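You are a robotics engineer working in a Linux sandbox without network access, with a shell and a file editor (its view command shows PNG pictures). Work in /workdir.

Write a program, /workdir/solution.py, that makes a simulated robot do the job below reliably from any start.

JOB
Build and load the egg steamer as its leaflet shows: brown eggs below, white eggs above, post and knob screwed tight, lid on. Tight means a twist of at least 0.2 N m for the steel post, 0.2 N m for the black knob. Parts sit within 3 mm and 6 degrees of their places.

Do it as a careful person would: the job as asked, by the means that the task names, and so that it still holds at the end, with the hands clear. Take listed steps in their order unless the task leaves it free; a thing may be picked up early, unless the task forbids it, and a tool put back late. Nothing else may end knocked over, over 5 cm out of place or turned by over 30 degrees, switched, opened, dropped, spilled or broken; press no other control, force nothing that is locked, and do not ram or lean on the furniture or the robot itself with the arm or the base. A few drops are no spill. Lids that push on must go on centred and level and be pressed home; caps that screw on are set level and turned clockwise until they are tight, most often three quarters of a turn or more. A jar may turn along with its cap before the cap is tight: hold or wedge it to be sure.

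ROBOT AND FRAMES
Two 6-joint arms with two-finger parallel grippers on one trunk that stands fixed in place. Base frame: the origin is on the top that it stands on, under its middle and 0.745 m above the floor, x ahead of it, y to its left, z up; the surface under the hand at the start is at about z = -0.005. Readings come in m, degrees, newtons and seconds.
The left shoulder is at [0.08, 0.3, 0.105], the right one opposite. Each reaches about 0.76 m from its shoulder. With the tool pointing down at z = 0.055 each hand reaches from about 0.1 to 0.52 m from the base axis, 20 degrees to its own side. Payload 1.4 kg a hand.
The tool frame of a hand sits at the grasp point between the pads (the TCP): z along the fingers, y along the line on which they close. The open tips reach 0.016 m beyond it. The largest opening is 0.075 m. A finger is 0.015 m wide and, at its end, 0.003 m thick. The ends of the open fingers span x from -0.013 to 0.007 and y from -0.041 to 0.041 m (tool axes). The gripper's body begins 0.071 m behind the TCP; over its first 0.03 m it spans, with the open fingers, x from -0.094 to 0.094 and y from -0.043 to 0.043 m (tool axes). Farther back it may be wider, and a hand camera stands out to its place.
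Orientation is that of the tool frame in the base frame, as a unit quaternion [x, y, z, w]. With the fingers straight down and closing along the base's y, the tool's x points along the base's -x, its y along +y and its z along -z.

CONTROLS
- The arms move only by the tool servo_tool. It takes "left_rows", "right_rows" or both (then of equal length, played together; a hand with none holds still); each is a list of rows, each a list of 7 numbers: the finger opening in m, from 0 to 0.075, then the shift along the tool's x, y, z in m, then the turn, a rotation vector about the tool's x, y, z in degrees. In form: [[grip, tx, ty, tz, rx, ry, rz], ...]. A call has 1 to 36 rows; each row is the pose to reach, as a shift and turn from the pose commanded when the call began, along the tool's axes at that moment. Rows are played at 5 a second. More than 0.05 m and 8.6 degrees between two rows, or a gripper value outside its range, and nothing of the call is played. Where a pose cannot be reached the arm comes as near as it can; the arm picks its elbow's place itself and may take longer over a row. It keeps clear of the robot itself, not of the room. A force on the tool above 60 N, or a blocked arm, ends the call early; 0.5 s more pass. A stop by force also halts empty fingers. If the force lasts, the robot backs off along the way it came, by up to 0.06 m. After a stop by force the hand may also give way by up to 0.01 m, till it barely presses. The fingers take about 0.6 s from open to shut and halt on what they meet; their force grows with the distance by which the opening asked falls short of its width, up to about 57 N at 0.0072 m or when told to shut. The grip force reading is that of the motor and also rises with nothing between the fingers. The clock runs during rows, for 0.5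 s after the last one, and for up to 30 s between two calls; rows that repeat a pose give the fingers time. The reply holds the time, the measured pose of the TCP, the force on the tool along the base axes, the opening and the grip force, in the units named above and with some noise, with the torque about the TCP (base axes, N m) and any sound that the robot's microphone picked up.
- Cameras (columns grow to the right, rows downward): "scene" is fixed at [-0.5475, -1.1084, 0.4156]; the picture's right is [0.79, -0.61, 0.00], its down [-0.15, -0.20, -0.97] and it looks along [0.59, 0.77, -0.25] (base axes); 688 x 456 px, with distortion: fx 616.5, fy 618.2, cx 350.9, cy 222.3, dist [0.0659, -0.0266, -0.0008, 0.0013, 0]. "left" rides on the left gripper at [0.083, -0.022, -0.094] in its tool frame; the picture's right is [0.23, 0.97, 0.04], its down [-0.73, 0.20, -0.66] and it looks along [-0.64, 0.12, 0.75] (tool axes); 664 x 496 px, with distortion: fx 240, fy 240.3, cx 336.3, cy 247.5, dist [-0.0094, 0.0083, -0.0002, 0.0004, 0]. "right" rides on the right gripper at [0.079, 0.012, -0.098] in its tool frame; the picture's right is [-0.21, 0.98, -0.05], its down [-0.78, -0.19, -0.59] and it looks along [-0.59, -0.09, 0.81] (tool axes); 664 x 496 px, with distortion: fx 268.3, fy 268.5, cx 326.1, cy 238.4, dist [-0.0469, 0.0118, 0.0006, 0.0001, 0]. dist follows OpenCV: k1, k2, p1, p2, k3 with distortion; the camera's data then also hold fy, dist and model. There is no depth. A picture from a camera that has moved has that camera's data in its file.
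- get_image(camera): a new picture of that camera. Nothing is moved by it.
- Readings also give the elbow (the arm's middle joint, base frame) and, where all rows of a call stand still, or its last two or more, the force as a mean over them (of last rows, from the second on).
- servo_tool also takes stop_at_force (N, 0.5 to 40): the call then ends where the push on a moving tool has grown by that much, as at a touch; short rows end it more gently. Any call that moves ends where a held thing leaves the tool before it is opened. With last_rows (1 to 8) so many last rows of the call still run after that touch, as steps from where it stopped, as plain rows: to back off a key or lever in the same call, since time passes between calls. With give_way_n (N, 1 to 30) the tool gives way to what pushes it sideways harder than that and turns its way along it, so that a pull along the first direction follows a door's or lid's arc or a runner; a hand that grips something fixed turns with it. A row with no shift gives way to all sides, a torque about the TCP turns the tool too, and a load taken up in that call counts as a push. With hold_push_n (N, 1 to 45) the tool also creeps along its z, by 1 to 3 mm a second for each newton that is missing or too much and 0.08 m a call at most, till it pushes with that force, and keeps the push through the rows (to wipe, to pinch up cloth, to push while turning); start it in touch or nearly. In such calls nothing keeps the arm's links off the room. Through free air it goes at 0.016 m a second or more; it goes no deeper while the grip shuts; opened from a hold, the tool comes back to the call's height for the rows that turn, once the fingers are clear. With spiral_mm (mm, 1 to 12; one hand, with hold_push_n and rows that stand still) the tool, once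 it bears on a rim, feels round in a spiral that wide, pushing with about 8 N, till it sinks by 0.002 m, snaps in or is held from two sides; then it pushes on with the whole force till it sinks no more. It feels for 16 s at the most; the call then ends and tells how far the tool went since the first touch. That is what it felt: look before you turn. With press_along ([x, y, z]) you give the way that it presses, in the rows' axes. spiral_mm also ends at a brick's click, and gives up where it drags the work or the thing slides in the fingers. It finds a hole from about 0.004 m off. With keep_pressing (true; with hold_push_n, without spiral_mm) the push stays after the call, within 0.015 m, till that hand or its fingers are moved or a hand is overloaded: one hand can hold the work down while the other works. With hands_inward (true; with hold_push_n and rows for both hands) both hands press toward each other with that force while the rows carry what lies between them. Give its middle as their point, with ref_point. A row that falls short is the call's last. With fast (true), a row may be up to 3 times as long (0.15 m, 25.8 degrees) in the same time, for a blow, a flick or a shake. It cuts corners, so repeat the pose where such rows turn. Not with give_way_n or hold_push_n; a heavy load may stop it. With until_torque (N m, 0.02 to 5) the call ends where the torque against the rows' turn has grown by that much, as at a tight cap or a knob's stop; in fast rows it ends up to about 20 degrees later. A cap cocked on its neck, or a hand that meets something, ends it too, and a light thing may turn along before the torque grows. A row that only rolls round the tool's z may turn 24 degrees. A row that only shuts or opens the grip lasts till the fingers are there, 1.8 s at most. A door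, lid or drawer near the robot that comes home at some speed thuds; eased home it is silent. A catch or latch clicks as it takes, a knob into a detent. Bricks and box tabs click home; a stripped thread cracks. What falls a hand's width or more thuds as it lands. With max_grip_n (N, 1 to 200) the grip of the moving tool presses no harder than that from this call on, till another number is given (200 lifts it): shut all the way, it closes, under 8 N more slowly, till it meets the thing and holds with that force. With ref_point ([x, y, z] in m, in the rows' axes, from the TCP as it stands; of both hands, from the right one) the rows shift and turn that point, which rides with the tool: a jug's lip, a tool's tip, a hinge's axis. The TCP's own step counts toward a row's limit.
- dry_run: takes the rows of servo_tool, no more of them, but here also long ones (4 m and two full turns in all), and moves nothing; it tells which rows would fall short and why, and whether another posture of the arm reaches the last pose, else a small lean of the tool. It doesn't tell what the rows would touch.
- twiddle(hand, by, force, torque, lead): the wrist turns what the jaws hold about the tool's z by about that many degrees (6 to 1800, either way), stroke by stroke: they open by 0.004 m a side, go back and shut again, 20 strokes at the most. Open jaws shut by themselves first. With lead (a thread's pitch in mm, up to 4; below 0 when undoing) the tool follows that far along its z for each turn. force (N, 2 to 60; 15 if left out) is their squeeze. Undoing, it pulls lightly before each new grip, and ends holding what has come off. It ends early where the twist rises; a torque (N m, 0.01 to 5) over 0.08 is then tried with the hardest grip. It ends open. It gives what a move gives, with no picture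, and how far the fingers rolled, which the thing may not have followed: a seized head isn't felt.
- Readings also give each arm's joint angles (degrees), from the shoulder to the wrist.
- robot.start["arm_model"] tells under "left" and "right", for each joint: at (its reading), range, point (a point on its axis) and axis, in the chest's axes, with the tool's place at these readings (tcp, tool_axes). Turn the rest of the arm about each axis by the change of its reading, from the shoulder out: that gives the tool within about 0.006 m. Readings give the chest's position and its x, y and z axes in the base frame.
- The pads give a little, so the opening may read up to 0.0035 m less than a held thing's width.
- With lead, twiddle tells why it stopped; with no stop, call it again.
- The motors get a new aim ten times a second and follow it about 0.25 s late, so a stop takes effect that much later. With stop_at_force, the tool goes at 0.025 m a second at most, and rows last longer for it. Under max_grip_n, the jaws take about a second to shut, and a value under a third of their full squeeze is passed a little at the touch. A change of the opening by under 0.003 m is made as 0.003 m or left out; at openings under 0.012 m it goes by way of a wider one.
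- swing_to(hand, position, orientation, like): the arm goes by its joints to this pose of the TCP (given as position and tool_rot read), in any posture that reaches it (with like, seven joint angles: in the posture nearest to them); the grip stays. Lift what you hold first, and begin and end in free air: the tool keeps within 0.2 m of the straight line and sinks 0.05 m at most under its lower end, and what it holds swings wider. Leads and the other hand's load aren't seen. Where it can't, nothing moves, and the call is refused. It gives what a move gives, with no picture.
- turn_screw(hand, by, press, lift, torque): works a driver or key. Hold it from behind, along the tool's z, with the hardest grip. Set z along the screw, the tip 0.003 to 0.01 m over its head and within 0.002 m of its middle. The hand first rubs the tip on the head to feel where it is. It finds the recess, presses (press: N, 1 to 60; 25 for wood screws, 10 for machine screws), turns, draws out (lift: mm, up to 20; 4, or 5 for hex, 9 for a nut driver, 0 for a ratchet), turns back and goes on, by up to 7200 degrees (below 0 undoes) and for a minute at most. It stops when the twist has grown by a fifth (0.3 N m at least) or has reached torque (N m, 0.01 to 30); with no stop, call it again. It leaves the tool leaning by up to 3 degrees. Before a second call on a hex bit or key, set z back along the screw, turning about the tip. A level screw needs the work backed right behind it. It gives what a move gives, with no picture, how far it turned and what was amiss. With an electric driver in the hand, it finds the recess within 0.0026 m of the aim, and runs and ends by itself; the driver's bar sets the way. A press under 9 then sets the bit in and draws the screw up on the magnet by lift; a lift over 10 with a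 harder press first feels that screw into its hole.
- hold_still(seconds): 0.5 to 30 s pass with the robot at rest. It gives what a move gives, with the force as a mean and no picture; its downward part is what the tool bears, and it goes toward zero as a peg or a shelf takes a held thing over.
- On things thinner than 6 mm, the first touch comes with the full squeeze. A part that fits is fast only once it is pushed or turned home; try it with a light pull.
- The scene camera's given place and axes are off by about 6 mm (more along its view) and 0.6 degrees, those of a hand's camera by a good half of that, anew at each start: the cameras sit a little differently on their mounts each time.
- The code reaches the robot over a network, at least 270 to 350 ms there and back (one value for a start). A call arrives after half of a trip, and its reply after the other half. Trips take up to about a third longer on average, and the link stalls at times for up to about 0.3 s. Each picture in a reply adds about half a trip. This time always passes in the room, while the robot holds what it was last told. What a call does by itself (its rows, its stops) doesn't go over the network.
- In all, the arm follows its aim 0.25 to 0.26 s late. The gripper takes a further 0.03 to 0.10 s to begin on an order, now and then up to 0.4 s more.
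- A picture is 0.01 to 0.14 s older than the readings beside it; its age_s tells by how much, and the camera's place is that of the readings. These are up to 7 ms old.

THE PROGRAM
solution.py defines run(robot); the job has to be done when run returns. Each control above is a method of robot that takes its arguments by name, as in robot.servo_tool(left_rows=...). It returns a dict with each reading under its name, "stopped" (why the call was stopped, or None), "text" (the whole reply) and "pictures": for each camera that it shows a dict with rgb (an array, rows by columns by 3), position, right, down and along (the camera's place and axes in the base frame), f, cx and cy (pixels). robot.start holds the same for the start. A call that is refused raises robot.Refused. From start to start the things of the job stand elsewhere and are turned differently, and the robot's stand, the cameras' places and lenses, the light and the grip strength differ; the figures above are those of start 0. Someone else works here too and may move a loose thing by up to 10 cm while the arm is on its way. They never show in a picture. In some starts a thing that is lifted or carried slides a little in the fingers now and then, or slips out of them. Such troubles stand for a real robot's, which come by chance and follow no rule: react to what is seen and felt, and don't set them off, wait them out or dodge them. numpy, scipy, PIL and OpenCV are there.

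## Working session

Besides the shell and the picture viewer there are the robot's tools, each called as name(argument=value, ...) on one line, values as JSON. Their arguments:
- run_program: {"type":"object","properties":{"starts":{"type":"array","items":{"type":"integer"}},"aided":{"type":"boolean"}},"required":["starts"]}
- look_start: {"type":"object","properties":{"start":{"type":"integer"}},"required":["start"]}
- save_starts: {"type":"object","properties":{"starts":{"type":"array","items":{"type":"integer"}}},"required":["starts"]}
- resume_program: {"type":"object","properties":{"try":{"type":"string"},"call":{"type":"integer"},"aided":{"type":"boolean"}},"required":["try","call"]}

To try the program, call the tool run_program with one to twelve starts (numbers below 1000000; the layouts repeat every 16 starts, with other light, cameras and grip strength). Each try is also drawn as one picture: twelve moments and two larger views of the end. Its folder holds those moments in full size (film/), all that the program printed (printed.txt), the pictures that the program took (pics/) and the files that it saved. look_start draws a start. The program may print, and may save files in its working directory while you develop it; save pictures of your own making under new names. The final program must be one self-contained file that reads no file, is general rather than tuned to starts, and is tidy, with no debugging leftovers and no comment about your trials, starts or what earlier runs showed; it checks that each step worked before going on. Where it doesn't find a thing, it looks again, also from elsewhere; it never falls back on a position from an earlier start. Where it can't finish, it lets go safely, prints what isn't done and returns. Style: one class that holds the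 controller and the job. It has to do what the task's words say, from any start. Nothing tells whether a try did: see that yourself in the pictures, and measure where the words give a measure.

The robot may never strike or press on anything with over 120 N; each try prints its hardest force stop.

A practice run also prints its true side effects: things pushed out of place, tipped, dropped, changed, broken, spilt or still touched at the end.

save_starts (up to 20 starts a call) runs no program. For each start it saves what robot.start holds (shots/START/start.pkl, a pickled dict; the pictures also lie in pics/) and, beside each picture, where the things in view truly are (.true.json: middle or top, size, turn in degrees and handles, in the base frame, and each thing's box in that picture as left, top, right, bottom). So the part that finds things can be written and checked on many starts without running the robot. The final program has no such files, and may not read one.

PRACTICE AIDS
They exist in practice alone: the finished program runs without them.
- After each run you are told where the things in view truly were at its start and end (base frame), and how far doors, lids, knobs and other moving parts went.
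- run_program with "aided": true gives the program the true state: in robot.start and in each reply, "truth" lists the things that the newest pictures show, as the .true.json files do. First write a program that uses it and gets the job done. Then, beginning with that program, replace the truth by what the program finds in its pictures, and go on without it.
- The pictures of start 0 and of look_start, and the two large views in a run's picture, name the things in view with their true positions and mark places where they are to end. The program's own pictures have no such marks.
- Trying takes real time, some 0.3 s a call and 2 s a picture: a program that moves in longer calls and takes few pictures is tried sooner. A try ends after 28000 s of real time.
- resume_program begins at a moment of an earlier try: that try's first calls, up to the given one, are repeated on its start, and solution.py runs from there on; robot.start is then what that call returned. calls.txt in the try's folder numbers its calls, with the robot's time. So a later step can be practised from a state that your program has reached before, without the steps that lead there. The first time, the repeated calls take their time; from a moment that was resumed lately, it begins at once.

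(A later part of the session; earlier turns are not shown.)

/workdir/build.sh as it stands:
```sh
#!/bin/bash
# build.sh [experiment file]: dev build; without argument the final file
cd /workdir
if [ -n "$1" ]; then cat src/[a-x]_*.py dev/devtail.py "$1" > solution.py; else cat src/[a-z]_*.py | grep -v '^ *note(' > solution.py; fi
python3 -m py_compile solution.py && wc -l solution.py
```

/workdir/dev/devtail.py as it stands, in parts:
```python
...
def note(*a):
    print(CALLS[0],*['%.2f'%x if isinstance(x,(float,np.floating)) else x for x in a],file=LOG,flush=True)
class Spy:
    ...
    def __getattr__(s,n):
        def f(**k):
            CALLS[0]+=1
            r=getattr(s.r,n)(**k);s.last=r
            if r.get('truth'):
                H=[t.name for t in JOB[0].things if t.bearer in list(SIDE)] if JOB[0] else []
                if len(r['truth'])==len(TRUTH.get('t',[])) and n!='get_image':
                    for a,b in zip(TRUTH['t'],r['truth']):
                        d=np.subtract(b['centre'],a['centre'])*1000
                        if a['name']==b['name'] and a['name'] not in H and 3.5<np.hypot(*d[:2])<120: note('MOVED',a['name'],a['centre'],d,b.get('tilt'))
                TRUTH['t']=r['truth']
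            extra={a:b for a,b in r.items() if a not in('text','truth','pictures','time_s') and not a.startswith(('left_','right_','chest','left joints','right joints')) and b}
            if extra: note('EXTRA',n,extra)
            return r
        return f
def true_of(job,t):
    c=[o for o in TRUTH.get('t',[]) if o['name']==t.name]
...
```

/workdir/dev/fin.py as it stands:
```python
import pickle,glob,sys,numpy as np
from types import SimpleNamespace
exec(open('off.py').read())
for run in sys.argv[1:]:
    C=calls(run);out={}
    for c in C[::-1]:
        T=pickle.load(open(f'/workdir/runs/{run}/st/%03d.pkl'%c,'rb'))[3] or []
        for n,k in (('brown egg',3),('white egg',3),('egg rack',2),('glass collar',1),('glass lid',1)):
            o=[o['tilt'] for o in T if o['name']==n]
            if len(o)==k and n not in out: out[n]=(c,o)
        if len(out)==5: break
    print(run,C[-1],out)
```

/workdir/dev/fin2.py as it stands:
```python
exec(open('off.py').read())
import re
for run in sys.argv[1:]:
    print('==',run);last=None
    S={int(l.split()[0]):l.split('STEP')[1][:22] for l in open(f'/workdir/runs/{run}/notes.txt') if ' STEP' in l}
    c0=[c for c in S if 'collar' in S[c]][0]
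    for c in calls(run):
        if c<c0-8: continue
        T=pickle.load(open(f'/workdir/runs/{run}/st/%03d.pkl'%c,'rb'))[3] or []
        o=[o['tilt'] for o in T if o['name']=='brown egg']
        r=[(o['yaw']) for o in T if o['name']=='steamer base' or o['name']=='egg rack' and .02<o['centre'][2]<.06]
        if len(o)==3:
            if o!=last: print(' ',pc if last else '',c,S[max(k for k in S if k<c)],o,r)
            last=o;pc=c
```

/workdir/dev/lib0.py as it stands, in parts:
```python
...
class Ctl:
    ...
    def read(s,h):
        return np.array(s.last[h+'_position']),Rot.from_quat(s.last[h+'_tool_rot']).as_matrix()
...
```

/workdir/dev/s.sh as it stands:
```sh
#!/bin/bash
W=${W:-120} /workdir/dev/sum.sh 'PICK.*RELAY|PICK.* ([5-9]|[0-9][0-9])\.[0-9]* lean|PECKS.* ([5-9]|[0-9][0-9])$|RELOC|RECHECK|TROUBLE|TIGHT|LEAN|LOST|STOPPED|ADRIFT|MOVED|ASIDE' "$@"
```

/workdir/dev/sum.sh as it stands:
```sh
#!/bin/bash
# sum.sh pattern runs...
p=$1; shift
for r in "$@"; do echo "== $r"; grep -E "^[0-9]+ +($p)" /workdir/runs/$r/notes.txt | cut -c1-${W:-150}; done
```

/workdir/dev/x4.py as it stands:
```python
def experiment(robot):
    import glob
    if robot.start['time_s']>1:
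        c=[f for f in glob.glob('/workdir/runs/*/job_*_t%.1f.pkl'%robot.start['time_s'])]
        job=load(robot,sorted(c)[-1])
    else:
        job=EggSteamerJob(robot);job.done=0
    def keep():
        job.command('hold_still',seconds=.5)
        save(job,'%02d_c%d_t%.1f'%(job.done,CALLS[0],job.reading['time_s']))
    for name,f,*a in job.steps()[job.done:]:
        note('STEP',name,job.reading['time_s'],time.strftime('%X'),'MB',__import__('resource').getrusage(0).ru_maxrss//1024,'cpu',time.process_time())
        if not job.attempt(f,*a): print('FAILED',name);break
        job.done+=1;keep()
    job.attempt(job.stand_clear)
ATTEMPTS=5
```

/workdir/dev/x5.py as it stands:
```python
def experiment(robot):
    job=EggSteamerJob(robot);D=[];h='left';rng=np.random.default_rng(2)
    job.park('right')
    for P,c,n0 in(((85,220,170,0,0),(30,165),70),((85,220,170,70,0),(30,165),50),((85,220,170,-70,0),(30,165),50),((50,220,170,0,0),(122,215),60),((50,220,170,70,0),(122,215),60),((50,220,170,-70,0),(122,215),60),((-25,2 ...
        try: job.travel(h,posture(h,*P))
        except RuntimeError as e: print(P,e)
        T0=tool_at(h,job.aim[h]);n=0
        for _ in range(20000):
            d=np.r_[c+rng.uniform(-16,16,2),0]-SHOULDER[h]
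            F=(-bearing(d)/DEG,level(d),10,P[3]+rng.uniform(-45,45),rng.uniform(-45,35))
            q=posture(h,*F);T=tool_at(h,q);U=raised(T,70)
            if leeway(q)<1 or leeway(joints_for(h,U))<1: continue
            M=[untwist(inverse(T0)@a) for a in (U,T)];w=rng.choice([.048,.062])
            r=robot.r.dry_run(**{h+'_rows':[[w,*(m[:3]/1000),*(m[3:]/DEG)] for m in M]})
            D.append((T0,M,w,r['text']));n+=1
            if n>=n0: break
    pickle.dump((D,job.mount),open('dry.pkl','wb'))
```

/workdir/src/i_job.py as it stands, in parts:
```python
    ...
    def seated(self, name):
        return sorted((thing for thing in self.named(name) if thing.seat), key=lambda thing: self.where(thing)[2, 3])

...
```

```bash
cd /workdir && python3 - <<'E'
s=open('dev/devtail.py').read()
s=s.replace("""                TRUTH['t']=r['truth']
""","""                TRUTH['t']=r['truth']
                if JOB[0] and len(JOB[0].seated('brown egg'))==3:
                    e=[o['tilt'] for o in r['truth'] if o['name']=='brown egg'];w=[o['tilt'] for o in r['truth'] if o['name']=='white egg']
                    b=[(o['centre'][:2],o['foot_top_z']) for o in r['truth'] if o['name']=='steamer base'];k=[o['centre'][:2] for o in r['truth'] if o['name']=='egg rack' and o['centre'][2]>.08]
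                    note('EGGS',e,w,[o['yaw'] for o in r['truth'] if o['name']=='brown egg'],b,k)
""")
open('dev/devtail.py','w').write(s)
E
sed 's/in job.steps()\[job.done:\]/in job.steps()[job.done:13]/' dev/x4.py > dev/x5.py; ./build.sh dev/x5.py
```

```text
2155 solution.py
```

resume_program(try="029_start66", call=405, aided=true)

```text
start 66: the program ran to its end; ended at 1570 s after 329 calls; force stops 0; side effects: none; picture: runs/031_start66/film.png
truly, at the start (base frame, m): steamer base middle [0.278, 0.126, 0.028], turned -117.0 degrees; egg rack middle [0.158, -0.081, 0.007], turned 179.0 degrees; glass collar middle [0.483, -0.19, 0.038], turned 110.0 degrees; egg rack middle [0.448, 0.32, 0.007], turned 169.0 degrees; glass lid middle [0.469, 0.134, 0.039], turned -175.0 degrees; brown egg middle [0.197, 0.308, 0.027], turned 178.0 degrees; brown egg middle [0.426, 0.469, 0.027], turned 158.0 degrees; brown egg middle [0.138, 0.193, 0.027], turned 17.0 degrees; white egg middle [0.248, 0.533, 0.027], turned -159.0 degrees; white egg middle [0.318, 0.382, 0.033], turned -96.0 degrees; white egg middle [0.109, 0.432, 0.027], turned 13.0 degrees; steel post middle [0.247, -0.236, 0.009], turned 99.0 degrees; black knob middle [0.097, 0.001, 0.012], turned -34.0 degrees; purple topping pot middle [0.345, -0.342, 0.025], turned 107.0 degrees; egg holder middle [0.285, 0.38, 0.008], turned -86.0 degrees; red topping pot middle [0.308, -0.434, 0.025], turned 81.0 degrees
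truly, at the end (base frame, m): steamer base middle [0.281, 0.126, 0.028], turned -123.0 degrees; egg rack middle [0.281, 0.127, 0.107], turned -128.0 degrees; glass collar middle [0.28, 0.127, 0.069], turned 168.0 degrees; egg rack middle [0.281, 0.126, 0.04], turned 117.0 degrees; glass lid middle [0.469, 0.134, 0.039], turned -175.0 degrees; brown egg middle [0.314, 0.143, 0.053], turned -146.0 degrees; brown egg middle [0.25, 0.146, 0.053], turned 136.0 degrees; brown egg middle [0.279, 0.089, 0.052], turned -53.0 degrees; white egg middle [0.248, 0.533, 0.027], turned -159.0 degrees; white egg middle [0.318, 0.382, 0.033], turned -96.0 degrees; white egg middle [0.109, 0.432, 0.027], turned 13.0 degrees; steel post middle [0.281, 0.126, 0.086], turned -99.0 degrees; black knob middle [0.281, 0.126, 0.127], turned -100.0 degrees; yellow topping pot middle [0.198, -0.343, 0.025], turned 67.0 degrees; green topping pot middle [0.213, -0.539, 0.025], turned 53.0 degrees; red topping pot middle [0.308, -0.434, 0.025], turned 81.0 degrees
Trouble: the right hand was stopped: row 1 (row 1: the arm would meet the robot's body; short by 0.007 m and 1.0 degrees)
```

```bash
cd /workdir && cat > dev/eg.py <<'E'
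import sys,re
L=open(f'/workdir/runs/{sys.argv[1]}/notes.txt').read().splitlines();a,b=int(sys.argv[2]),int(sys.argv[3]);D={}
for l in L:
    p=l.split()
    if p and p[0].isdigit() and a<=int(p[0])<=b and p[1] in('EGGS','ROLL','SHUT','LETGO','approach','glide','STEP'):
        t=re.sub(r"dq \[[^]]*\]|sag \[[^]]*\]|\('rel.*|EGGS|\[\] ",'',' '.join(p[1:]));D.setdefault(int(p[0]),[]).append(t.replace('0.','.').replace(', ',','))
last=None
for c,x in D.items():
    key=x[0].split(']')[0] if len(sys.argv)>4 else x[0]
    if key!=last: print(c,*x)
    last=key
E
python3 dev/eg.py 031_start66 440 560; echo; python3 dev/eg.py 031_start66 560 760 t
```

```text
440  [1,1,2] [0,0,0] [-143.0,137.0,-51.0] [([.281,.126],[.0,.057])] [[.28,.125]]
475  [1,1,1] [0,0,0] [-144.0,137.0,-52.0] [([.281,.126],[.0,.057])] [[.28,.126]] approach [.01 .08 1.3 ]   F [.6,2.3,3.3]
494  [1,1,1] [0,0,0] [-144.0,137.0,-53.0] [([.281,.126],[.0,.057])] [[.28,.126]] ROLL 21.00 .01 [-1.1,.0,5.2] 
500  [1,1,1] [0,0,0] [-144.0,137.0,-53.0] [([.281,.126],[.0,.057])] [[.281,.126]] ROLL 144.00 .01 [.1,-3.1,4.9] 
501  [1,1,1] [0,0,0] [-144.0,137.0,-53.0] [([.281,.126],[.0,.057])] [[.28,.126]]
508  [1,1,2] [0,0,0] [-144.0,137.0,-53.0] [([.281,.126],[.0,.057])] [[.28,.126]] ROLL 63.00 .08 [-2.5,4.2,2.4] 
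522  [1,1,2] [0,0,0] [-144.0,137.0,-53.0] [([.281,.126],[-.001,.057])] [[.28,.126]] ROLL 21.00 .04 [-1.7,-.8,4.6] 
523  [1,1,2] [0,0,0] [-144.0,137.0,-53.0] [([.281,.126],[.0,.057])] [[.28,.126]] ROLL 42.00 .02 [-2.4,1.5,2.9] 
539  [1,1,2] [0,0,0] [-144.0,137.0,-53.0] [([.281,.126],[-.001,.058])] [[.28,.126]] ROLL 126.00 .02 [.6,-1.5,3.8] 
540  [1,1,2] [0,0,0] [-144.0,137.0,-53.0] [([.281,.126],[.0,.057])] [[.28,.126]] ROLL 144.00 .03 [1.6,-2.1,5.7] 
546  [1,1,2] [0,0,0] [-145.0,137.0,-53.0] [([.281,.126],[-.001,.058])] [[.281,.126]] ROLL 21.00 .02 [-3.2,2.5,3.1] 
547  [1,1,2] [0,0,0] [-145.0,137.0,-53.0] [([.281,.126],[.0,.057])] [[.281,.126]] ROLL 42.00 .06 [-1.0,2.1,3.4] 
548  [1,1,2] [0,0,0] [-145.0,137.0,-53.0] [([.281,.126],[.0,.057])] [[.28,.126]] ROLL 63.00 .06 [-2.0,.6,3.4] 
551  [1,1,2] [0,0,0] [-145.0,137.0,-53.0] [([.281,.126],[.0,.057])] [[.281,.126]] ROLL 126.00 .01 [.6,1.0,2.7] 
552  [1,1,2] [0,0,0] [-145.0,137.0,-53.0] [([.281,.126],[.0,.057])] [[.28,.126]] ROLL 144.00 .03 [1.6,-.8,6.9] 
554  [1,1,2] [0,0,0] [-145.0,137.0,-53.0] [([.281,.126],[.0,.057])] [[.281,.126]] LETGO [ 2.07 2.14 -.88]
559  [1,1,2] [0,0,0] [-145.0,137.0,-53.0] [([.281,.126],[.0,.057])] [[.28,.126]] SHUT 22.00 56.40
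560  [1,1,2] [0,0,0] [-145.0,137.0,-53.0] [([.281,.126],[.0,.057])] [[.281,.126]] ROLL 21.00 .05 [-4.5,2.2,2.0] 

560  [1,1,2] [0,0,0] [-145.0,137.0,-53.0] [([.281,.126],[.0,.057])] [[.281,.126]] ROLL 21.00 .05 [-4.5,2.2,2.0] 
584  [1,0,2] [0,0,0] [-145.0,137.0,-53.0] [([.281,.126],[-.001,.057])] [[.281,.127]] ROLL 21.00 .04 [-1.4,-1.4,7.0] 
585  [1,1,2] [0,0,0] [-145.0,137.0,-53.0] [([.281,.126],[.0,.057])] [[.281,.126]] ROLL 42.00 .02 [-4.3,2.7,1.9] 
596  [1,0,2] [0,0,0] [-145.0,137.0,-53.0] [([.281,.126],[-.001,.057])] [[.28,.127]] ROLL 21.00 .03 [1.2,-.9,8.6] 
599  [1,1,2] [0,0,0] [-145.0,137.0,-53.0] [([.281,.126],[.0,.057])] [[.281,.127]] ROLL 84.00 .01 [-.7,1.5,9.2] 
602  [1,0,2] [0,0,0] [-145.0,137.0,-53.0] [([.281,.126],[-.001,.058])] [[.28,.127]] ROLL 144.00 .05 [4.1,-2.8,1.7] 
604  [1,1,2] [0,0,0] [-145.0,137.0,-53.0] [([.281,.126],[.0,.057])] [[.28,.127]] LETGO [2.36 2.58 .94]
607  [1,0,2] [0,0,0] [-145.0,137.0,-53.0] [([.281,.126],[.0,.057])] [[.28,.127]] SHUT 22.00 56.30
624  [1,1,2] [0,0,0] [-145.0,137.0,-53.0] [([.281,.126],[-.001,.057])] [[.281,.127]] ROLL 105.00 .04 [-2.2,3.4,-.5] 
625  [1,0,2] [0,0,0] [-145.0,137.0,-53.0] [([.281,.126],[.0,.057])] [[.281,.127]] ROLL 126.00 .02 [.5,-1.7,6.7] 
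664  [1,1,2] [0,0,0] [-145.0,137.0,-53.0] [([.281,.126],[-.001,.058])] [[.281,.127]] ROLL 144.00 .01 [1.2,-1.1,1.5] 
670  [1,0,2] [0,0,0] [-145.0,137.0,-53.0] [([.281,.126],[-.001,.057])] [[.281,.127]] ROLL 21.00 -.02 [.1,-.6,8.3] 
671  [1,1,2] [0,0,0] [-145.0,137.0,-53.0] [([.281,.126],[-.001,.057])] [[.281,.127]] ROLL 42.00 .00 [-1.1,-1.2,5.3] 
688  [1,0,2] [0,0,0] [-146.0,137.0,-53.0] [([.281,.126],[.0,.057])] [[.281,.127]] ROLL 126.00 .04 [3.8,-3.0,8.6] 
689  [1,1,2] [0,0,0] [-146.0,137.0,-53.0] [([.281,.126],[.0,.057])] [[.281,.127]] ROLL 144.00 .01 [4.4,-.1,6.3] 
713  [1,0,2] [0,0,0] [-146.0,136.0,-53.0] [([.281,.126],[.0,.057])] [[.281,.127]] ROLL 126.00 .00 [3.2,-2.5,9.2] 
714  [1,1,2] [0,0,0] [-146.0,136.0,-53.0] [([.281,.126],[.0,.057])] [[.281,.127]] ROLL 144.00 .02 [3.4,-.8,6.8] 
719  [1,0,2] [0,0,0] [-146.0,136.0,-53.0] [([.281,.126],[.0,.057])] [[.281,.127]] SHUT 22.00 55.90
721  [1,1,2] [0,0,0] [-146.0,136.0,-53.0] [([.281,.126],[.0,.057])] [[.281,.127]] ROLL 42.00 .16 [-3.1,2.6,2.8] 
724  [1,0,2] [0,0,0] [-146.0,136.0,-53.0] [([.281,.126],[-.001,.057])] [[.281,.127]] ROLL 57.00 .30 [1.1,-3.4,17.9] 
```

```bash
cd /workdir; ./build.sh dev/x4.py
```

```text
2155 solution.py
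```

run_program(starts=[72,73,75,92,94,84], aided=true)

```text
start 72: the program ran to its end; ended at 2436 s after 1077 calls; force stops 0; side effects: none; picture: runs/032_start72/film.png
truly, at the start (base frame, m): steamer base middle [0.234, -0.109, 0.028], turned -11.0 degrees; egg rack middle [0.211, -0.343, 0.007], turned -93.0 degrees; glass collar middle [0.414, -0.121, 0.037], turned 97.0 degrees; egg rack middle [0.505, 0.151, 0.007], turned -86.0 degrees; glass lid middle [0.37, -0.345, 0.038], turned -122.0 degrees; brown egg middle [0.316, 0.316, 0.026], turned -125.0 degrees; brown egg middle [0.082, 0.076, 0.026], turned 3.0 degrees; brown egg middle [0.259, 0.43, 0.019], turned 180.0 degrees; white egg middle [0.462, 0.028, 0.026], turned -114.0 degrees; white egg middle [0.349, -0.044, 0.02], turned -158.0 degrees; white egg middle [0.13, 0.187, 0.026], turned 11.0 degrees; steel post middle [0.263, -0.485, 0.008], turned -37.0 degrees; black knob middle [0.091, -0.485, 0.011], turned -176.0 degrees; egg holder middle [0.309, 0.136, 0.007], turned -108.0 degrees; egg steamer leaflet middle [0.638, -0.183, 0.142], turned -101.0 degrees; purple topping pot middle [0.21, -0.587, 0.024], turned 103.0 degrees
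truly, at the end (base frame, m): steamer base middle [0.234, -0.104, 0.028], turned -18.0 degrees; egg rack middle [0.234, -0.104, 0.039], turned -18.0 degrees; glass collar middle [0.235, -0.104, 0.069], turned 122.0 degrees; egg rack middle [0.235, -0.104, 0.106], turned -151.0 degrees; glass lid middle [0.234, -0.105, 0.139], turned -39.0 degrees; brown egg middle [0.27, -0.097, 0.051], turned 172.0 degrees; brown egg middle [0.223, -0.139, 0.051], turned 152.0 degrees; brown egg middle [0.21, -0.077, 0.052], turned -48.0 degrees; white egg middle [0.271, -0.104, 0.119], turned -127.0 degrees; white egg middle [0.216, -0.136, 0.119], turned 90.0 degrees; white egg middle [0.217, -0.072, 0.119], turned -40.0 degrees; steel post middle [0.234, -0.104, 0.085], turned 108.0 degrees; black knob middle [0.234, -0.104, 0.126], turned 50.0 degrees; yellow topping pot middle [0.096, -0.549, 0.024], turned 46.0 degrees; purple topping pot middle [0.21, -0.587, 0.024], turned 103.0 degrees; red topping pot middle [0.071, -0.623, 0.024], turned 61.0 degrees

start 73: the program ran to its end; ended at 1762 s after 813 calls; force stops 0; side effects: none; picture: runs/032_start73/film.png
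truly, at the start (base frame, m): steamer base middle [0.209, 0.04, 0.03], turned -12.0 degrees; egg rack middle [0.144, -0.14, 0.007], turned 126.0 degrees; glass collar middle [0.444, -0.209, 0.04], turned -78.0 degrees; egg rack middle [0.422, 0.285, 0.007], turned -72.0 degrees; glass lid middle [0.404, 0.096, 0.042], turned -146.0 degrees; brown egg middle [0.247, 0.509, 0.028], turned 22.0 degrees; brown egg middle [0.226, 0.189, 0.028], turned 3.0 degrees; brown egg middle [0.37, 0.48, 0.028], turned 52.0 degrees; white egg middle [0.114, 0.474, 0.028], turned 158.0 degrees; white egg middle [0.036, 0.166, 0.028], turned 109.0 degrees; white egg middle [0.251, 0.263, 0.036], turned -32.0 degrees; steel post middle [0.206, -0.259, 0.009], turned -15.0 degrees; black knob middle [0.487, -0.046, 0.012], turned 174.0 degrees; bamboo turntable middle [0.44, -0.404, 0.016], turned -22.0 degrees; egg holder middle [0.234, 0.345, 0.007], turned -105.0 degrees; purple topping pot middle [0.263, -0.444, 0.023], turned 54.0 degrees
truly, at the end (base frame, m): steamer base middle [0.211, 0.037, 0.03], turned -10.0 degrees; egg rack middle [0.212, 0.038, 0.117], turned 96.0 degrees; glass collar middle [0.212, 0.039, 0.076], turned -26.0 degrees; egg rack middle [0.211, 0.037, 0.043], turned -130.0 degrees; glass lid middle [0.212, 0.038, 0.154], turned -144.0 degrees; white egg middle [0.187, 0.071, 0.131], turned -8.0 degrees; white egg middle [0.252, 0.043, 0.131], turned -121.0 degrees; white egg middle [0.195, 0.001, 0.131], turned -134.0 degrees; black knob middle [0.211, 0.037, 0.14], turned -152.0 degrees; yellow topping pot middle [0.156, -0.38, 0.023], turned 141.0 degrees; red topping pot middle [0.202, -0.476, 0.023], turned 103.0 degrees; purple topping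 pot middle [0.263, -0.444, 0.023], turned 54.0 degrees; egg holder middle [0.234, 0.345, 0.007], turned -105.0 degrees; green topping pot middle [0.225, -0.562, 0.023], turned 113.0 degrees; blue topping pot middle [0.289, -0.534, 0.023], turned 73.0 degrees; carousel base middle [0.281, -0.682, 0.034], turned -88.0 degrees

start 75: the program ran to its end; ended at 3423 s after 1228 calls; force stops 0; side effects: none; picture: runs/032_start75/film.png
truly, at the start (base frame, m): steamer base middle [0.318, 0.22, 0.025], turned -85.0 degrees; egg rack middle [0.288, -0.009, 0.001], turned -99.0 degrees; glass collar middle [0.451, -0.007, 0.035], turned 101.0 degrees; egg rack middle [0.546, 0.528, 0.001], turned -131.0 degrees; glass lid middle [0.483, 0.184, 0.036], turned -122.0 degrees; brown egg middle [0.15, 0.244, 0.023], turned 24.0 degrees; brown egg middle [0.157, 0.62, 0.023], turned 35.0 degrees; brown egg middle [0.379, 0.646, 0.023], turned 103.0 degrees; white egg middle [0.105, 0.468, 0.023], turned 48.0 degrees; white egg middle [0.198, 0.339, 0.023], turned 95.0 degrees; white egg middle [0.5, 0.388, 0.023], turned 118.0 degrees; steel post middle [0.103, 0.02, 0.003], turned -95.0 degrees; black knob middle [0.277, -0.148, 0.007], turned 145.0 degrees; purple topping pot middle [0.326, -0.226, 0.018], turned 44.0 degrees; bamboo turntable middle [0.483, -0.333, 0.008], turned -125.0 degrees; red topping pot middle [0.259, -0.279, 0.018], turned 65.0 degrees
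truly, at the end (base frame, m): steamer base middle [0.319, 0.223, 0.025], turned -91.0 degrees; egg rack middle [0.319, 0.223, 0.038], turned -89.0 degrees; glass collar middle [0.319, 0.224, 0.07], turned 130.0 degrees; egg rack middle [0.319, 0.223, 0.112], turned 142.0 degrees; glass lid middle [0.483, 0.184, 0.036], turned -122.0 degrees; brown egg middle [0.338, 0.258, 0.051], turned 112.0 degrees; brown egg middle [0.157, 0.62, 0.023], turned 35.0 degrees; brown egg middle [0.379, 0.646, 0.023], turned 103.0 degrees; white egg middle [0.334, 0.185, 0.125], turned -109.0 degrees; white egg middle [0.279, 0.222, 0.051], turned -159.0 degrees; black knob middle [0.319, 0.223, 0.134], turned -68.0 degrees; green topping pot middle [0.192, -0.403, 0.018], turned 36.0 degrees; blue topping pot middle [0.25, -0.358, 0.018], turned 70.0 degrees; egg holder middle [0.32, 0.491, 0.002], turned -93.0 degrees; red topping pot middle [0.259, -0.279, 0.018], turned 65.0 degrees; carousel base middle [0.298, -0.577, 0.026], turned -151.0 degrees
Trouble: no white egg is to be seen
Trouble: the left hand did not get where it was sent
Trouble: neither hand can take the white egg
Trouble: neither hand can take the white egg
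Trouble: no white egg is to be seen
FAILED a white egg

start 92: the program ran to its end; ended at 2307 s after 1208 calls; force stops 0; side effects: none; picture: runs/032_start92/film.png
truly, at the start (base frame, m): steamer base middle [0.196, -0.355, 0.026], turned -108.0 degrees; egg rack middle [0.09, -0.556, 0.005], turned -178.0 degrees; glass collar middle [0.347, -0.504, 0.035], turned -180.0 degrees; egg rack middle [0.437, -0.03, 0.005], turned -16.0 degrees; glass lid middle [0.381, -0.225, 0.036], turned 8.0 degrees; brown egg middle [0.407, 0.121, 0.024], turned -22.0 degrees; brown egg middle [0.024, -0.12, 0.024], turned -112.0 degrees; brown egg middle [0.147, -0.099, 0.024], turned -179.0 degrees; white egg middle [0.099, 0.02, 0.024], turned 22.0 degrees; white egg middle [0.194, 0.226, 0.024], turned 116.0 degrees; white egg middle [0.202, -0.217, 0.024], turned -21.0 degrees; steel post middle [0.233, -0.519, 0.007], turned -107.0 degrees; black knob middle [0.196, -0.606, 0.01], turned -40.0 degrees; egg steamer leaflet middle [0.609, -0.298, 0.134], turned -96.0 degrees; egg holder middle [0.266, 0.029, 0.005], turned -95.0 degrees
truly, at the end (base frame, m): steamer base middle [0.195, -0.359, 0.026], turned -115.0 degrees; egg rack middle [0.194, -0.359, 0.037], turned -175.0 degrees; glass collar middle [0.195, -0.36, 0.066], turned -158.0 degrees; egg rack middle [0.195, -0.36, 0.103], turned 65.0 degrees; glass lid middle [0.195, -0.36, 0.135], turned -8.0 degrees; brown egg middle [0.191, -0.323, 0.049], turned 122.0 degrees; brown egg middle [0.165, -0.38, 0.049], turned 143.0 degrees; brown egg middle [0.227, -0.374, 0.049], turned 74.0 degrees; white egg middle [0.192, -0.324, 0.115], turned 161.0 degrees; white egg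 middle [0.166, -0.381, 0.115], turned 53.0 degrees; white egg middle [0.228, -0.375, 0.115], turned -47.0 degrees; steel post middle [0.195, -0.359, 0.082], turned -174.0 degrees; black knob middle [0.195, -0.359, 0.123], turned 150.0 degrees; yellow topping pot middle [0.103, -0.704, 0.022], turned 41.0 degrees; purple topping pot middle [0.222, -0.709, 0.022], turned 31.0 degrees; red topping pot middle [0.086, -0.771, 0.022], turned 51.0 degrees

start 94: the program ran to its end; ended at 2249 s after 915 calls; force stops 0; side effects: steamer white egg broken; picture: runs/032_start94/film.png
truly, at the start (base frame, m): steamer base middle [0.259, 0.195, 0.031], turned 175.0 degrees; egg rack middle [0.299, -0.008, 0.008], turned 2.0 degrees; glass collar middle [0.494, 0.124, 0.041], turned -22.0 degrees; egg rack middle [0.659, 0.42, 0.008], turned -38.0 degrees; glass lid middle [0.457, -0.11, 0.042], turned 63.0 degrees; brown egg middle [0.505, 0.562, 0.029], turned 174.0 degrees; brown egg middle [0.239, 0.493, 0.029], turned 178.0 degrees; brown egg middle [0.342, 0.364, 0.036], turned -104.0 degrees; white egg middle [0.558, 0.284, 0.029], turned 9.0 degrees; white egg middle [0.239, 0.41, 0.029], turned -6.0 degrees; white egg middle [0.49, 0.339, 0.029], turned 15.0 degrees; steel post middle [0.169, -0.011, 0.01], turned 170.0 degrees; black knob middle [0.132, -0.186, 0.013], turned -38.0 degrees; purple topping pot middle [0.298, -0.303, 0.024], turned 26.0 degrees; bamboo turntable middle [0.411, -0.457, 0.016], turned -117.0 degrees; yellow topping pot middle [0.195, -0.217, 0.024], turned 47.0 degrees
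truly, at the end (base frame, m): steamer base middle [0.262, 0.198, 0.031], turned 126.0 degrees; egg rack middle [0.263, 0.198, 0.043], turned 11.0 degrees; glass collar middle [0.264, 0.198, 0.075], turned -16.0 degrees; egg rack middle [0.262, 0.197, 0.117], turned -121.0 degrees; glass lid middle [0.457, -0.11, 0.042], turned 63.0 degrees; brown egg middle [0.271, 0.158, 0.057], turned -180.0 degrees; white egg middle [0.228, 0.218, 0.13], turned -46.0 degrees; white egg middle [0.297, 0.216, 0.13], turned -49.0 degrees; white egg middle [-5.883, 13.317, -60.711], turned 10.0 degrees; black knob middle [0.262, 0.198, 0.139], turned -157.0 degrees; green topping pot middle [0.138, -0.493, 0.024], turned 111.0 degrees; red topping pot middle [0.17, -0.342, 0.024], turned 68.0 degrees; blue topping pot middle [0.23, -0.462, 0.024], turned 80.0 degrees; carousel base middle [0.197, -0.576, 0.035], turned -102.0 degrees; purple topping pot middle [0.298, -0.303, 0.024], turned 26.0 degrees; yellow topping pot middle [0.195, -0.217, 0.024], turned 47.0 degrees
Trouble: the left hand was stopped: stopped in row 1 (left hand): the held thing left the tool; the commanded pose is now the measured one
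Trouble: the left hand was stopped: stopped in row 8 (left hand): the held thing left the tool; the commanded pose is now the measured one
Trouble: neither hand can take the white egg
Trouble: neither hand can take the white egg
Trouble: neither hand can take the white egg
Trouble: neither hand can take the white egg
Trouble: neither hand can take the white egg
FAILED a white egg

start 84: the program ran to its end; ended at 2095 s after 972 calls; force stops 0; side effects: none; picture: runs/032_start84/film.png
truly, at the start (base frame, m): steamer base middle [0.318, -0.086, 0.031], turned -75.0 degrees; egg rack middle [0.348, -0.307, 0.008], turned -171.0 degrees; glass collar middle [0.49, -0.08, 0.041], turned 115.0 degrees; egg rack middle [0.439, 0.177, 0.008], turned -157.0 degrees; glass lid middle [0.536, -0.315, 0.042], turned -167.0 degrees; brown egg middle [0.083, 0.114, 0.029], turned -104.0 degrees; brown egg middle [0.124, -0.034, 0.029], turned 128.0 degrees; white egg middle [0.283, 0.241, 0.036], turned 123.0 degrees; white egg middle [0.438, 0.324, 0.029], turned -154.0 degrees; white egg middle [0.172, 0.05, 0.029], turned 179.0 degrees; steel post middle [0.173, -0.205, 0.01], turned -69.0 degrees; black knob middle [0.197, -0.376, 0.013], turned 35.0 degrees; egg holder middle [0.259, 0.164, 0.009], turned -81.0 degrees; yellow topping pot middle [0.385, -0.518, 0.025], turned 102.0 degrees; purple topping pot middle [0.443, -0.601, 0.025], turned 67.0 degrees; bamboo turntable middle [0.591, -0.582, 0.015], turned -81.0 degrees
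truly, at the end (base frame, m): steamer base middle [0.318, -0.086, 0.031], turned -83.0 degrees; egg rack middle [0.318, -0.087, 0.043], turned -142.0 degrees; glass collar middle [0.317, -0.084, 0.075], turned 134.0 degrees; egg rack middle [0.318, -0.086, 0.115], turned -149.0 degrees; glass lid middle [0.317, -0.084, 0.15], turned -124.0 degrees; white egg middle [0.357, -0.085, 0.128], turned 176.0 degrees; white egg middle [0.298, -0.052, 0.128], turned -175.0 degrees; white egg middle [0.299, -0.12, 0.129], turned 169.0 degrees; black knob middle [0.318, -0.086, 0.137], turned -146.0 degrees; yellow topping pot middle [0.385, -0.518, 0.025], turned 102.0 degrees; red topping pot middle [0.331, -0.647, 0.025], turned 78.0 degrees; egg holder middle [0.259, 0.164, 0.009], turned -81.0 degrees; purple topping pot middle [0.443, -0.601, 0.025], turned 67.0 degrees; green topping pot middle [0.351, -0.751, 0.025], turned 72.0 degrees
Trouble: the black knob does not sit in its place
```

```bash
cd /workdir; dev/s.sh 032_start72 032_start73 032_start92 032_start84 032_start94 | cut -c1-110; cd dev; python3 fin.py 032_start{72,73,75,92,94,84}
```

```text
== 032_start72
76 PICK steel post right 4.33 lean 90.00 RELAY
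103 MOVED steel post [0.161, -0.444, 0.008] [-2.  3.  0.] 92
242 MOVED egg rack [0.234, -0.109, 0.039] [0. 4. 0.] 0
246 TIGHT steel post 0.39
273 MOVED brown egg [0.082, 0.076, 0.026] [-45.  30.  -2.] 143
274 RELOCATE brown egg [81.43 72.49 25.27] 0
432 LEAN [4 4 4 3] 4.3/4 9.6/10 1.2/2 ov 420
495 LEAN [3 4 3 4] 1.6/2 1.8/2 0.4/1 ov 487
809 TIGHT black knob 0.34
899 PICK white egg right 6.05 lean 60.00 
997 LEAN [1 4 4 3] 1.2/1 3.8/3 1.0/1 ov 985
1043 LEAN [2 4 4 4] 1.3/1 0.9/1 1.1/1 ov 1033
== 032_start73
223 TIGHT steel post 0.31
328 LEAN [4 4 3 3] 1.7/2 0.9/1 0.7/1 ov 318
341 MOVED glass collar [0.444, -0.209, 0.04] [-3. -2.  1.] 0
421 PECKS black knob 5
655 TIGHT black knob 0.40
778 LEAN [0 2 4 4] 2.0/2 2.2/2 3.4/4 ov 768
== 032_start92
69 PICK steel post right 9.88 lean 90.00 RELAY
369 MOVED steamer base [0.196, -0.355, 0.026] [-1. -4.  0.] 0
369 MOVED egg rack [0.195, -0.355, 0.037] [ 0. -4.  0.] 0
369 MOVED steel post [0.196, -0.355, 0.082] [-1. -4.  0.] 0
377 TIGHT steel post 0.30
499 LEAN [4 4 4 4] 2.0/2 0.8/1 0.4/0 ov 489
512 MOVED glass collar [0.347, -0.504, 0.035] [0. 4. 0.] 0
593 PECKS black knob 7
1053 TIGHT black knob 0.33
1167 LEAN [2 4 4 4] 0.5/1 1.2/1 1.3/1 ov 1161
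== 032_start84
214 TIGHT steel post 0.32
341 LEAN [3 3 3 4] 0.8/1 2.0/3 0.6/1 ov 332
410 MOVED black knob [0.197, -0.376, 0.013] [ 7. 97.  0.] 0
411 RELOCATE black knob [ 196.45 -375.4    12.81] 0
465 RECHECK black knob 0.55 ov 451 ov 465
465 TROUBLE the black knob does not sit in its place 
775 TIGHT black knob 0.32
897 LEAN [2 4 2 2] 3.1/1 4.3/0 2.1/2 ov 885
935 LEAN [1 4 2 3] 1.2/1 2.0/2 0.5/2 ov 924
== 032_start94
55 STOPPED [-52.08  29.37  84.8   57.53   2.5   -0.68] [-59.95 -32.59 100.5   85.59   0.02  -0.26]
57 TROUBLE the left hand was stopped: stopped in row 1 (left hand): the held thing left the tool; the commande
60 RELOCATE egg rack [298.79  -7.49   3.82] 0
106 PICK steel post right 4.29 lean 90.00 RELAY
291 TIGHT steel post 0.34
396 LEAN [3 3 4 4] 3.6/4 1.8/2 1.2/1 ov 388
436 LEAN [3 3 4 2] 3.1/4 1.4/1 1.1/1 ov 428
498 RELOCATE black knob [ 132.59 -186.38   11.98] 0
536 PECKS black knob 5
713 MOVED brown egg [0.276, 0.159, 0.057] [-4.  1.  0.] 2
726 TIGHT black knob 0.31
780 STOPPED [-5.23  8.15 92.91 52.93 13.89 29.47] [-59.81 -32.    98.81  85.59   0.5    0.49]
782 TROUBLE the left hand was stopped: stopped in row 8 (left hand): the held thing left the tool; the command
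785 RELOCATE white egg [479.83 311.34  -1.12] 0
852 RELOCATE white egg [661.46 -33.33  23.82] 0
860 TROUBLE neither hand can take the white egg 
863 RELOCATE white egg [661.46 -33.33  23.82] 1
871 TROUBLE neither hand can take the white egg 
874 RELOCATE white egg [661.46 -33.33  23.82] 2
885 TROUBLE neither hand can take the white egg 
888 RELOCATE white egg [661.46 -33.33  23.82] 3
900 TROUBLE neither hand can take the white egg 
903 RELOCATE white egg [661.46 -33.33  23.82] 4
911 TROUBLE neither hand can take the white egg 
032_start72 1072 {'brown egg': (1072, [2, 3, 0]), 'white egg': (1072, [1, 1, 1]), 'egg rack': (1072, [0, 0]), 'glass collar': (1072, [0]), 'glass lid': (1072, [0])}
032_start73 808 {'white egg': (808, [4, 2, 2]), 'egg rack': (808, [0, 0]), 'glass collar': (808, [0]), 'glass lid': (808, [0]), 'brown egg': (800, [2, 4, 7])}
032_start75 1224 {'brown egg': (1224, [0, 0, 0]), 'white egg': (1224, [1, 3, 2]), 'egg rack': (1224, [0, 0]), 'glass collar': (1224, [0]), 'glass lid': (1224, [0])}
032_start92 1203 {'brown egg': (1203, [4, 0, 1]), 'white egg': (1203, [1, 1, 1]), 'egg rack': (1203, [0, 0]), 'glass collar': (1203, [0]), 'glass lid': (1203, [0])}
032_start94 911 {'brown egg': (911, [3, 6, 2]), 'white egg': (911, [0, 3, 9]), 'egg rack': (911, [0, 0]), 'glass collar': (911, [0]), 'glass lid': (911, [0])}
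032_start84 967 {'white egg': (967, [2, 1, 2]), 'egg rack': (967, [0, 0]), 'glass collar': (967, [0]), 'glass lid': (967, [0]), 'brown egg': (957, [3, 4, 1])}
```

```bash
cd /workdir && cat src/e_find.py; sed -n '205,235p' src/c_vision.py; awk '$1<=60' runs/032_start75/notes.txt | grep -v "path\|glide\|approach" | cut -c1-150 | head -60
```

```text
    # ------------------------------------------------------------ finding the parts

    def new_thing(self, name, T, covariance):
        kind = name.split()[-1]
        thing = SimpleNamespace(name=name, kind=kind, hold=HOLDS.get(kind), key=next(self.serial), seat=None, doubts=0, studied=False)
        self.put(thing, 'table', T, covariance)
        return thing

    def find_base(self, views):
        """Finds the red base with the arms' errors still unknown, and learns most of them from it."""
        guesses = []
        for view in views:
            camera = self.camera(view)
            maps, sizes = sky_maps(view, camera), np.arange(0.86, 1.25, 0.035)
            scores = np.array([table_scores(maps, camera[:3, 3] - Z * self.table, 'base', [pose()], size, TABLE_GRID)[0]
                               for size in sizes])
            for cell in peaks(scores.max(0), 2):
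                M = inverse(camera) @ pose((*TABLE_GRID[cell], self.table))
                M[:3, 3] /= sizes[scores[:, cell[0], cell[1]].argmax()]
                wall = redness(colours_at(view, carry(M, ring(66, 28, 36)[:, :3])))
                if (wall > 0.2).sum() > 5:
                    guesses.append((scores.max(0)[cell], view, M))
        base = None
        for score, view, M in sorted(guesses, key=lambda guess: -guess[0]):
            M[:3, 3] *= self.scale
            T = self.camera(view) @ M
            thing = base or self.new_thing('steamer base', pose((*T[:2, 3], self.table)), spread((30, 30, 0.05), 0.02))
            fit = self.measure(view, thing, pose(M[:3, 3], (inverse(self.camera(view)) @ self.where(thing))[:3, :3]))
            if fit and fit.support > 0.6 and fit.share > 0.5 and fit.strain < 30:
                fit.accept()
                base = thing
            elif base is None:
                self.drop_unknown(thing.key)
        if base:
            base.pose = base.pose @ about(Z, self.handle_turn(views, base))
            self.things.append(base)
        return base

    def handle_turn(self, views, base):
        """How far the base's red handles are turned from where they were thought to be."""
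        band, red = carry(self.where(base), ring(81, 26, 360)[:, :3] * self.scale), np.zeros(360)
        for view in views:
            camera = self.camera(view)
            pixels = project(view, carry(inverse(camera), band))
            eye = (inverse(self.where(base)) @ camera)[:3, 3] / self.scale
            far = 3 * ring(81, 26, 360)[:, :3] - 2 * eye
            shown = in_picture(view, pixels) & ~hidden(far, eye, [(0, 69, 0, 39)])
            red += shown * (np.clip(redness(sample(view.colour, pixels[None])[0]), 0.05, 0.25) - 0.12) / (eye @ eye)
        match = ndimage.gaussian_filter1d(ndimage.uniform_filter1d(red[:180] + red[180:], 25, mode='wrap'), 3, mode='wrap')
        return wrap((match.argmax() + 0.5) * DEG, np.pi) if match.max() > 0 else 0.0

    def score_table(self, views, kind, lying, spots):
        """Sums over the pictures how well a part fits at each spot; also gives its likeliest pose at a cell."""
        rests, total, layers = rest_poses(kind, lying), np.zeros(spots.shape[:2], np.float32), []
        for view in views:
            eye = view.mapped_from[:3, 3] - Z * self.table
            scores, choice = table_scores(view.maps, eye, kind, rests, self.scale, spots)
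            scores *= np.minimum(1, 350 ** 2 / (((spots - eye[:2]) ** 2).sum(-1) + eye[2] ** 2))
            total += scores
            layers.append((scores.astype(np.float16), choice, eye))

        def pose_at(cell):
            _, choice, eye = max(layers, key=lambda layer: layer[0][cell])
            rest = about(Z, bearing(spots[cell] - eye[:2])) @ rests[choice[cell]]
            return pose(np.r_[spots[cell], self.table] + rest[:3, 3] * self.scale, rest[:3, :3])

        return cv2.GaussianBlur(total, (0, 0), 0.8), pose_at

    def map_edges(self, views):
        for view in views:
            view.mapped_from = self.camera(view)
            view.maps = sky_maps(view, view.mapped_from)

    def follow(self, views, thing, most=6, finely=False):
        """Measures a thing in the nearest pictures that show it. Gives how sure they are of it, from 0 to 1."""
        place, weights, supports = self.where(thing)[:3, 3], [], []
        ranges = [np.linalg.norm(self.camera(view)[:3, 3] - place) for view in views]
        for i in np.argsort(ranges):
            fit = self.measure(views[i], thing) if ranges[i] < 700 and len(weights) < most else None
            if fit and fit.share > 0.35:
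                if fit.support > SUPPORT[thing.kind] and fit.strain < 25:
                    fit.accept()
                weights.append(fit.share ** 2 / fit.blur)
                unlike = looks_like(views[i], fit.pose, fit.scale, thing.name) is False
                supports.append((fit.closeness if finely else fit.support) - 0.25 * unlike)
        best = np.argsort(-np.multiply(weights, np.power(supports, 3)))[:3]
        weights, supports = np.array(weights)[best], np.array(supports)[best]
        return (weights @ supports + 0.2 * (SUPPORT[thing.kind] - 0.25)) / (weights.sum() + 0.2)

    def middle(self, thing):
        return carry(self.where(thing), Z * MIDDLE[thing.kind] * self.scale)

    def taken(self, spot):
        return any(np.linalg.norm(self.middle(other)[:2] - spot) < min(EXTENT[other.kind], 65) * self.scale + 6
                   for other in self.things if other.bearer == 'table')

    def try_out(self, views, name, T, lying):
        """How well the pictures bear out a part at this pose."""
        before = self.snapshot()
        merit = self.follow(views, self.new_thing(name, T, resting_spread(name.split()[-1], lying)), 4)
        self.value, self.covariance = before
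        return merit

    def seek(self, views, name, count=1, spots=TABLE_GRID, leniency=0):
        """Adds the best matches of a named part in these pictures to the known things, and gives them."""
        kind, trials, found = name.split()[-1], [], []
        for lying in (False, True)[:1 + (kind in MAY_LIE)]:
            scores, pose_at = self.score_table(views, kind, lying, spots)
            tried, toppled = 0, lying and kind == 'egg'
            for cell in peaks(scores, 50):
                if tried > count + 2 or self.taken(spots[cell]):
                    continue
                T = pose_at(cell)
                votes = [looks_like(view, inverse(view.mapped_from) @ T, self.scale, name) for view in views
                         if apart(view.mapped_from, T) < 600]
                if votes.count(True) > 0.4 * votes.count(False):
                    tried += 1
                    for guess in T @ about(X, [0, np.pi][:1 + toppled]):
                        merit = self.try_out(views, name, guess, lying) + 0.05 * scores[cell]
                        note(name, '%.2f%s' % (merit, spots[cell].astype(int)) + 'L' * lying) if merit > 0.4 else 0
                        if merit > SUPPORT[kind] - leniency:
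                            trials.append((merit - 0.1 * toppled, spots[cell], guess, lying))
        for merit, spot, T, lying in sorted(trials, key=lambda trial: -trial[0]):
            if len(found) < count and not self.taken(spot):
                found.append(self.new_thing(name, T, resting_spread(kind, lying)))
                self.follow(views, found[-1])
                self.things.append(found[-1])
        return found

    def named(self, name):
        return [thing for thing in self.things if thing.name == name]

    def seek_missing(self, views):
        for names in (('egg rack', 'glass collar', 'brown egg'), KIT):
            self.map_edges(views)
            for name in names:
                if len(self.named(name)) < KIT[name]:
                    self.seek(views, name, KIT[name] - len(self.named(name)))

    def map_clutter(self, views):
        """Gives every spot that shows neither bare table nor a part the height that something there may have."""
        floor = np.c_[TABLE_GRID.reshape(-1, 2), np.full(TABLE_GRID.size // 2, self.table)]
        bare, blue, seen = np.zeros((3, len(floor)))
        for view in views:
            camera = self.camera(view)
            points = carry(inverse(camera), floor)
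            pixels = project(view, points)
            ranges = np.linalg.norm(points, axis=1)
            free = view.free.astype(np.uint8)
            for thing in self.things:
                hull = carry(inverse(camera) @ self.where(thing), HULLS[thing.kind] * self.scale * 1.04)
                if hull[:, 2].min() > 10:
                    cv2.fillConvexPoly(free, cv2.convexHull(project(view, hull).astype(np.int32)), 0)
            shown = np.flatnonzero(in_picture(SimpleNamespace(free=cv2.erode(free, np.ones((9, 9))) > 0), pixels)
                                   & (ranges < 750) & (points[:, 2] > 20))
            u, v = pixels[shown].round().astype(int).T
            colours = np.log(view.colour[v, u] + 8.0)
            tints = colours - colours.mean(1, keepdims=True)
            plain = cv2.blur(roughness(view), (5, 5))[v, u] < 1.6 * view.grain + 0.5
            near = plain & (floor[shown, 0] > 0) & (floor[shown, 0] < 500) & (np.abs(floor[shown, 1]) < 600)
            near &= tints[:, 2] - tints[:, 0] < 0.3
            if near.sum() > 1500:
                tints -= np.median(tints[near], 0)
                light = colours.mean(1) - np.median(colours[near].mean(1))
                weight = (300 / ranges[shown]) ** 4
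                seen[shown] += weight
                bare[shown] += weight * (plain & (np.linalg.norm(tints, axis=1) < 0.09) & (np.abs(light) < 0.8))
                blue[shown] += weight * (tints[:, 2] - tints[:, 0] > 0.3)
        bare, blue, seen = ((votes > 0.35 * seen).reshape(TABLE_GRID.shape[:2]) for votes in (bare, blue, seen))
        ahead = TABLE_GRID[..., 0] > 480
        for thing in self.things:
            offsets, extent = TABLE_GRID - self.middle(thing)[:2], EXTENT[thing.kind] * self.scale + 12
            bare |= level(offsets) < extent
            ahead &= np.hypot(np.maximum(offsets[..., 0], 0), offsets[..., 1]) > extent
        disc = cv2.getStructuringElement(cv2.MORPH_ELLIPSE, (9, 9))
        tray = cv2.dilate(cv2.morphologyEx(blue.astype(np.uint8), cv2.MORPH_CLOSE, disc, iterations=2), disc)
        tray = cv2.morphologyEx(tray, cv2.MORPH_OPEN, disc, iterations=4) > 0
        unknown = cv2.morphologyEx((~bare & ~tray).astype(np.uint8), cv2.MORPH_OPEN, disc)
        pots = np.minimum(7.5 * cv2.distanceTransform(unknown, cv2.DIST_L2, 3), 55)
        behind = np.maximum.accumulate(ahead & seen & ~bare & ~tray, 0)
        behind = ndimage.binary_opening(ndimage.binary_closing(behind, np.ones((1, 15))), np.ones((1, 50)))
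        boards = 7 * np.cumsum(ndimage.binary_dilation(behind, np.ones((9, 9))) & ahead, 0)
        return np.max([pots, 19 * tray, np.minimum(boards, 280)], 0)

def looks_like(view, M, scale, name):
    """Whether the colours at pose M suit the named part; None where the picture doesn't tell."""
    height, radius = {'egg': (0, 24), 'knob': (12, 13), 'post': (30, 9), 'lid': (71, 9)}.get(name.split()[-1], (0, 0))
    if not radius:
        return True
    middle = carry(M, Z * height * scale)
    right = unit(np.cross(middle, Y))
    disc = ring(radius * scale, 0, 16)[:, :2] @ [right, np.cross(unit(middle), right)]
    inner = middle + np.vstack([0.2 * disc, 0.4 * disc, 0.55 * disc])
    inside, outside = colours_at(view, inner), colours_at(view, middle + np.vstack([1.7 * disc, 2.4 * disc]))
    if len(inside) < 30 or len(outside) < 12 or middle[2] < 20:
        return None
    light, red = (np.median(inside.mean(1)) + 3) / (np.median(outside.mean(1)) + 3), np.median(redness(inside))
    pixels = project(view, inner)
    rough = np.percentile(roughness(view, pixels[None])[0][in_picture(view, pixels)], 70) - view.grain
    smooth = rough * view.focus[0] / middle[2] < 6
    return bool({'brown egg': red > 0.12, 'white egg': abs(red) < 0.12 and light > 0.75 and smooth,
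                 'steel post': abs(red) < 0.16}.get(name, abs(red) < 0.14 and light < 0.85))


SUPPORT = {'base': 0.6, 'rack': 0.55, 'post': 0.5, 'knob': 0.65, 'collar': 0.5, 'lid': 0.5, 'egg': 0.7}
MAY_LIE = ('post', 'knob', 'egg')


def resting_spread(kind, lying, shift=4):
    if kind == 'egg':
        return spread((shift, shift, 4), (15, 15, 15) if lying else (0.5, 0.5, 0.1))
    if lying:
        return spread((shift, shift, 0.3), (0.5, 0.5, 6))
    return spread((shift, shift, 0.05), (0.03, 0.03, 6 * (kind in ('rack', 'base'))))
2 STEP finding the parts 3.00 02:47:32 MB 143 cpu 1.34
41 egg rack 1.07[285  -9]
41 egg rack 0.77[549 525]
41 glass collar 0.80[447  -9]
41 brown egg 1.02[147 249]
41 brown egg 0.93[501 387]
41 brown egg 0.99[198 342]
41 brown egg 0.77[381 642]
41 brown egg 0.88[162 624]
41 brown egg 0.54[ 432 -297]
41 brown egg 0.60[510 390]L
41 brown egg 0.64[510 390]L
41 brown egg 0.53[147 246]L
41 brown egg 0.70[147 246]L
41 brown egg 0.65[ 498 -279]L
41 brown egg 0.61[ 498 -279]L
41 brown egg 0.53[ 435 -297]L
41 brown egg 0.52[ 435 -297]L
41 brown egg 0.41[ 321 -222]L
41 brown egg 0.42[ 321 -222]L
41 brown egg 0.45[ 249 -357]L
41 brown egg 0.44[ 249 -357]L
41 glass lid 0.78[483 183]
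41 white egg 0.69[618 102]
41 white egg 0.42[ 561 -618]
41 white egg 0.49[705 246]L
41 white egg 0.53[705 246]L
41 white egg 0.44[ 576 -417]L
41 white egg 0.46[ 576 -417]L
41 black knob 1.01[ 273 -147]
41 black knob 0.61[ 438 -486]
41 black knob 0.54[ 273 -147]L
41 black knob 0.40[ 438 -486]L
41 black knob 0.41[ 474 -573]L
41 steel post 0.64[ 474 -576]
41 steel post 0.74[102  27]L
54 white egg 0.42[628 257]L
54 white egg 0.50[697 251]L
54 white egg 0.52[697 251]L
55 MOVED white egg [0.5, 0.388, 0.023] [-59.  49.  -7.] 93
```

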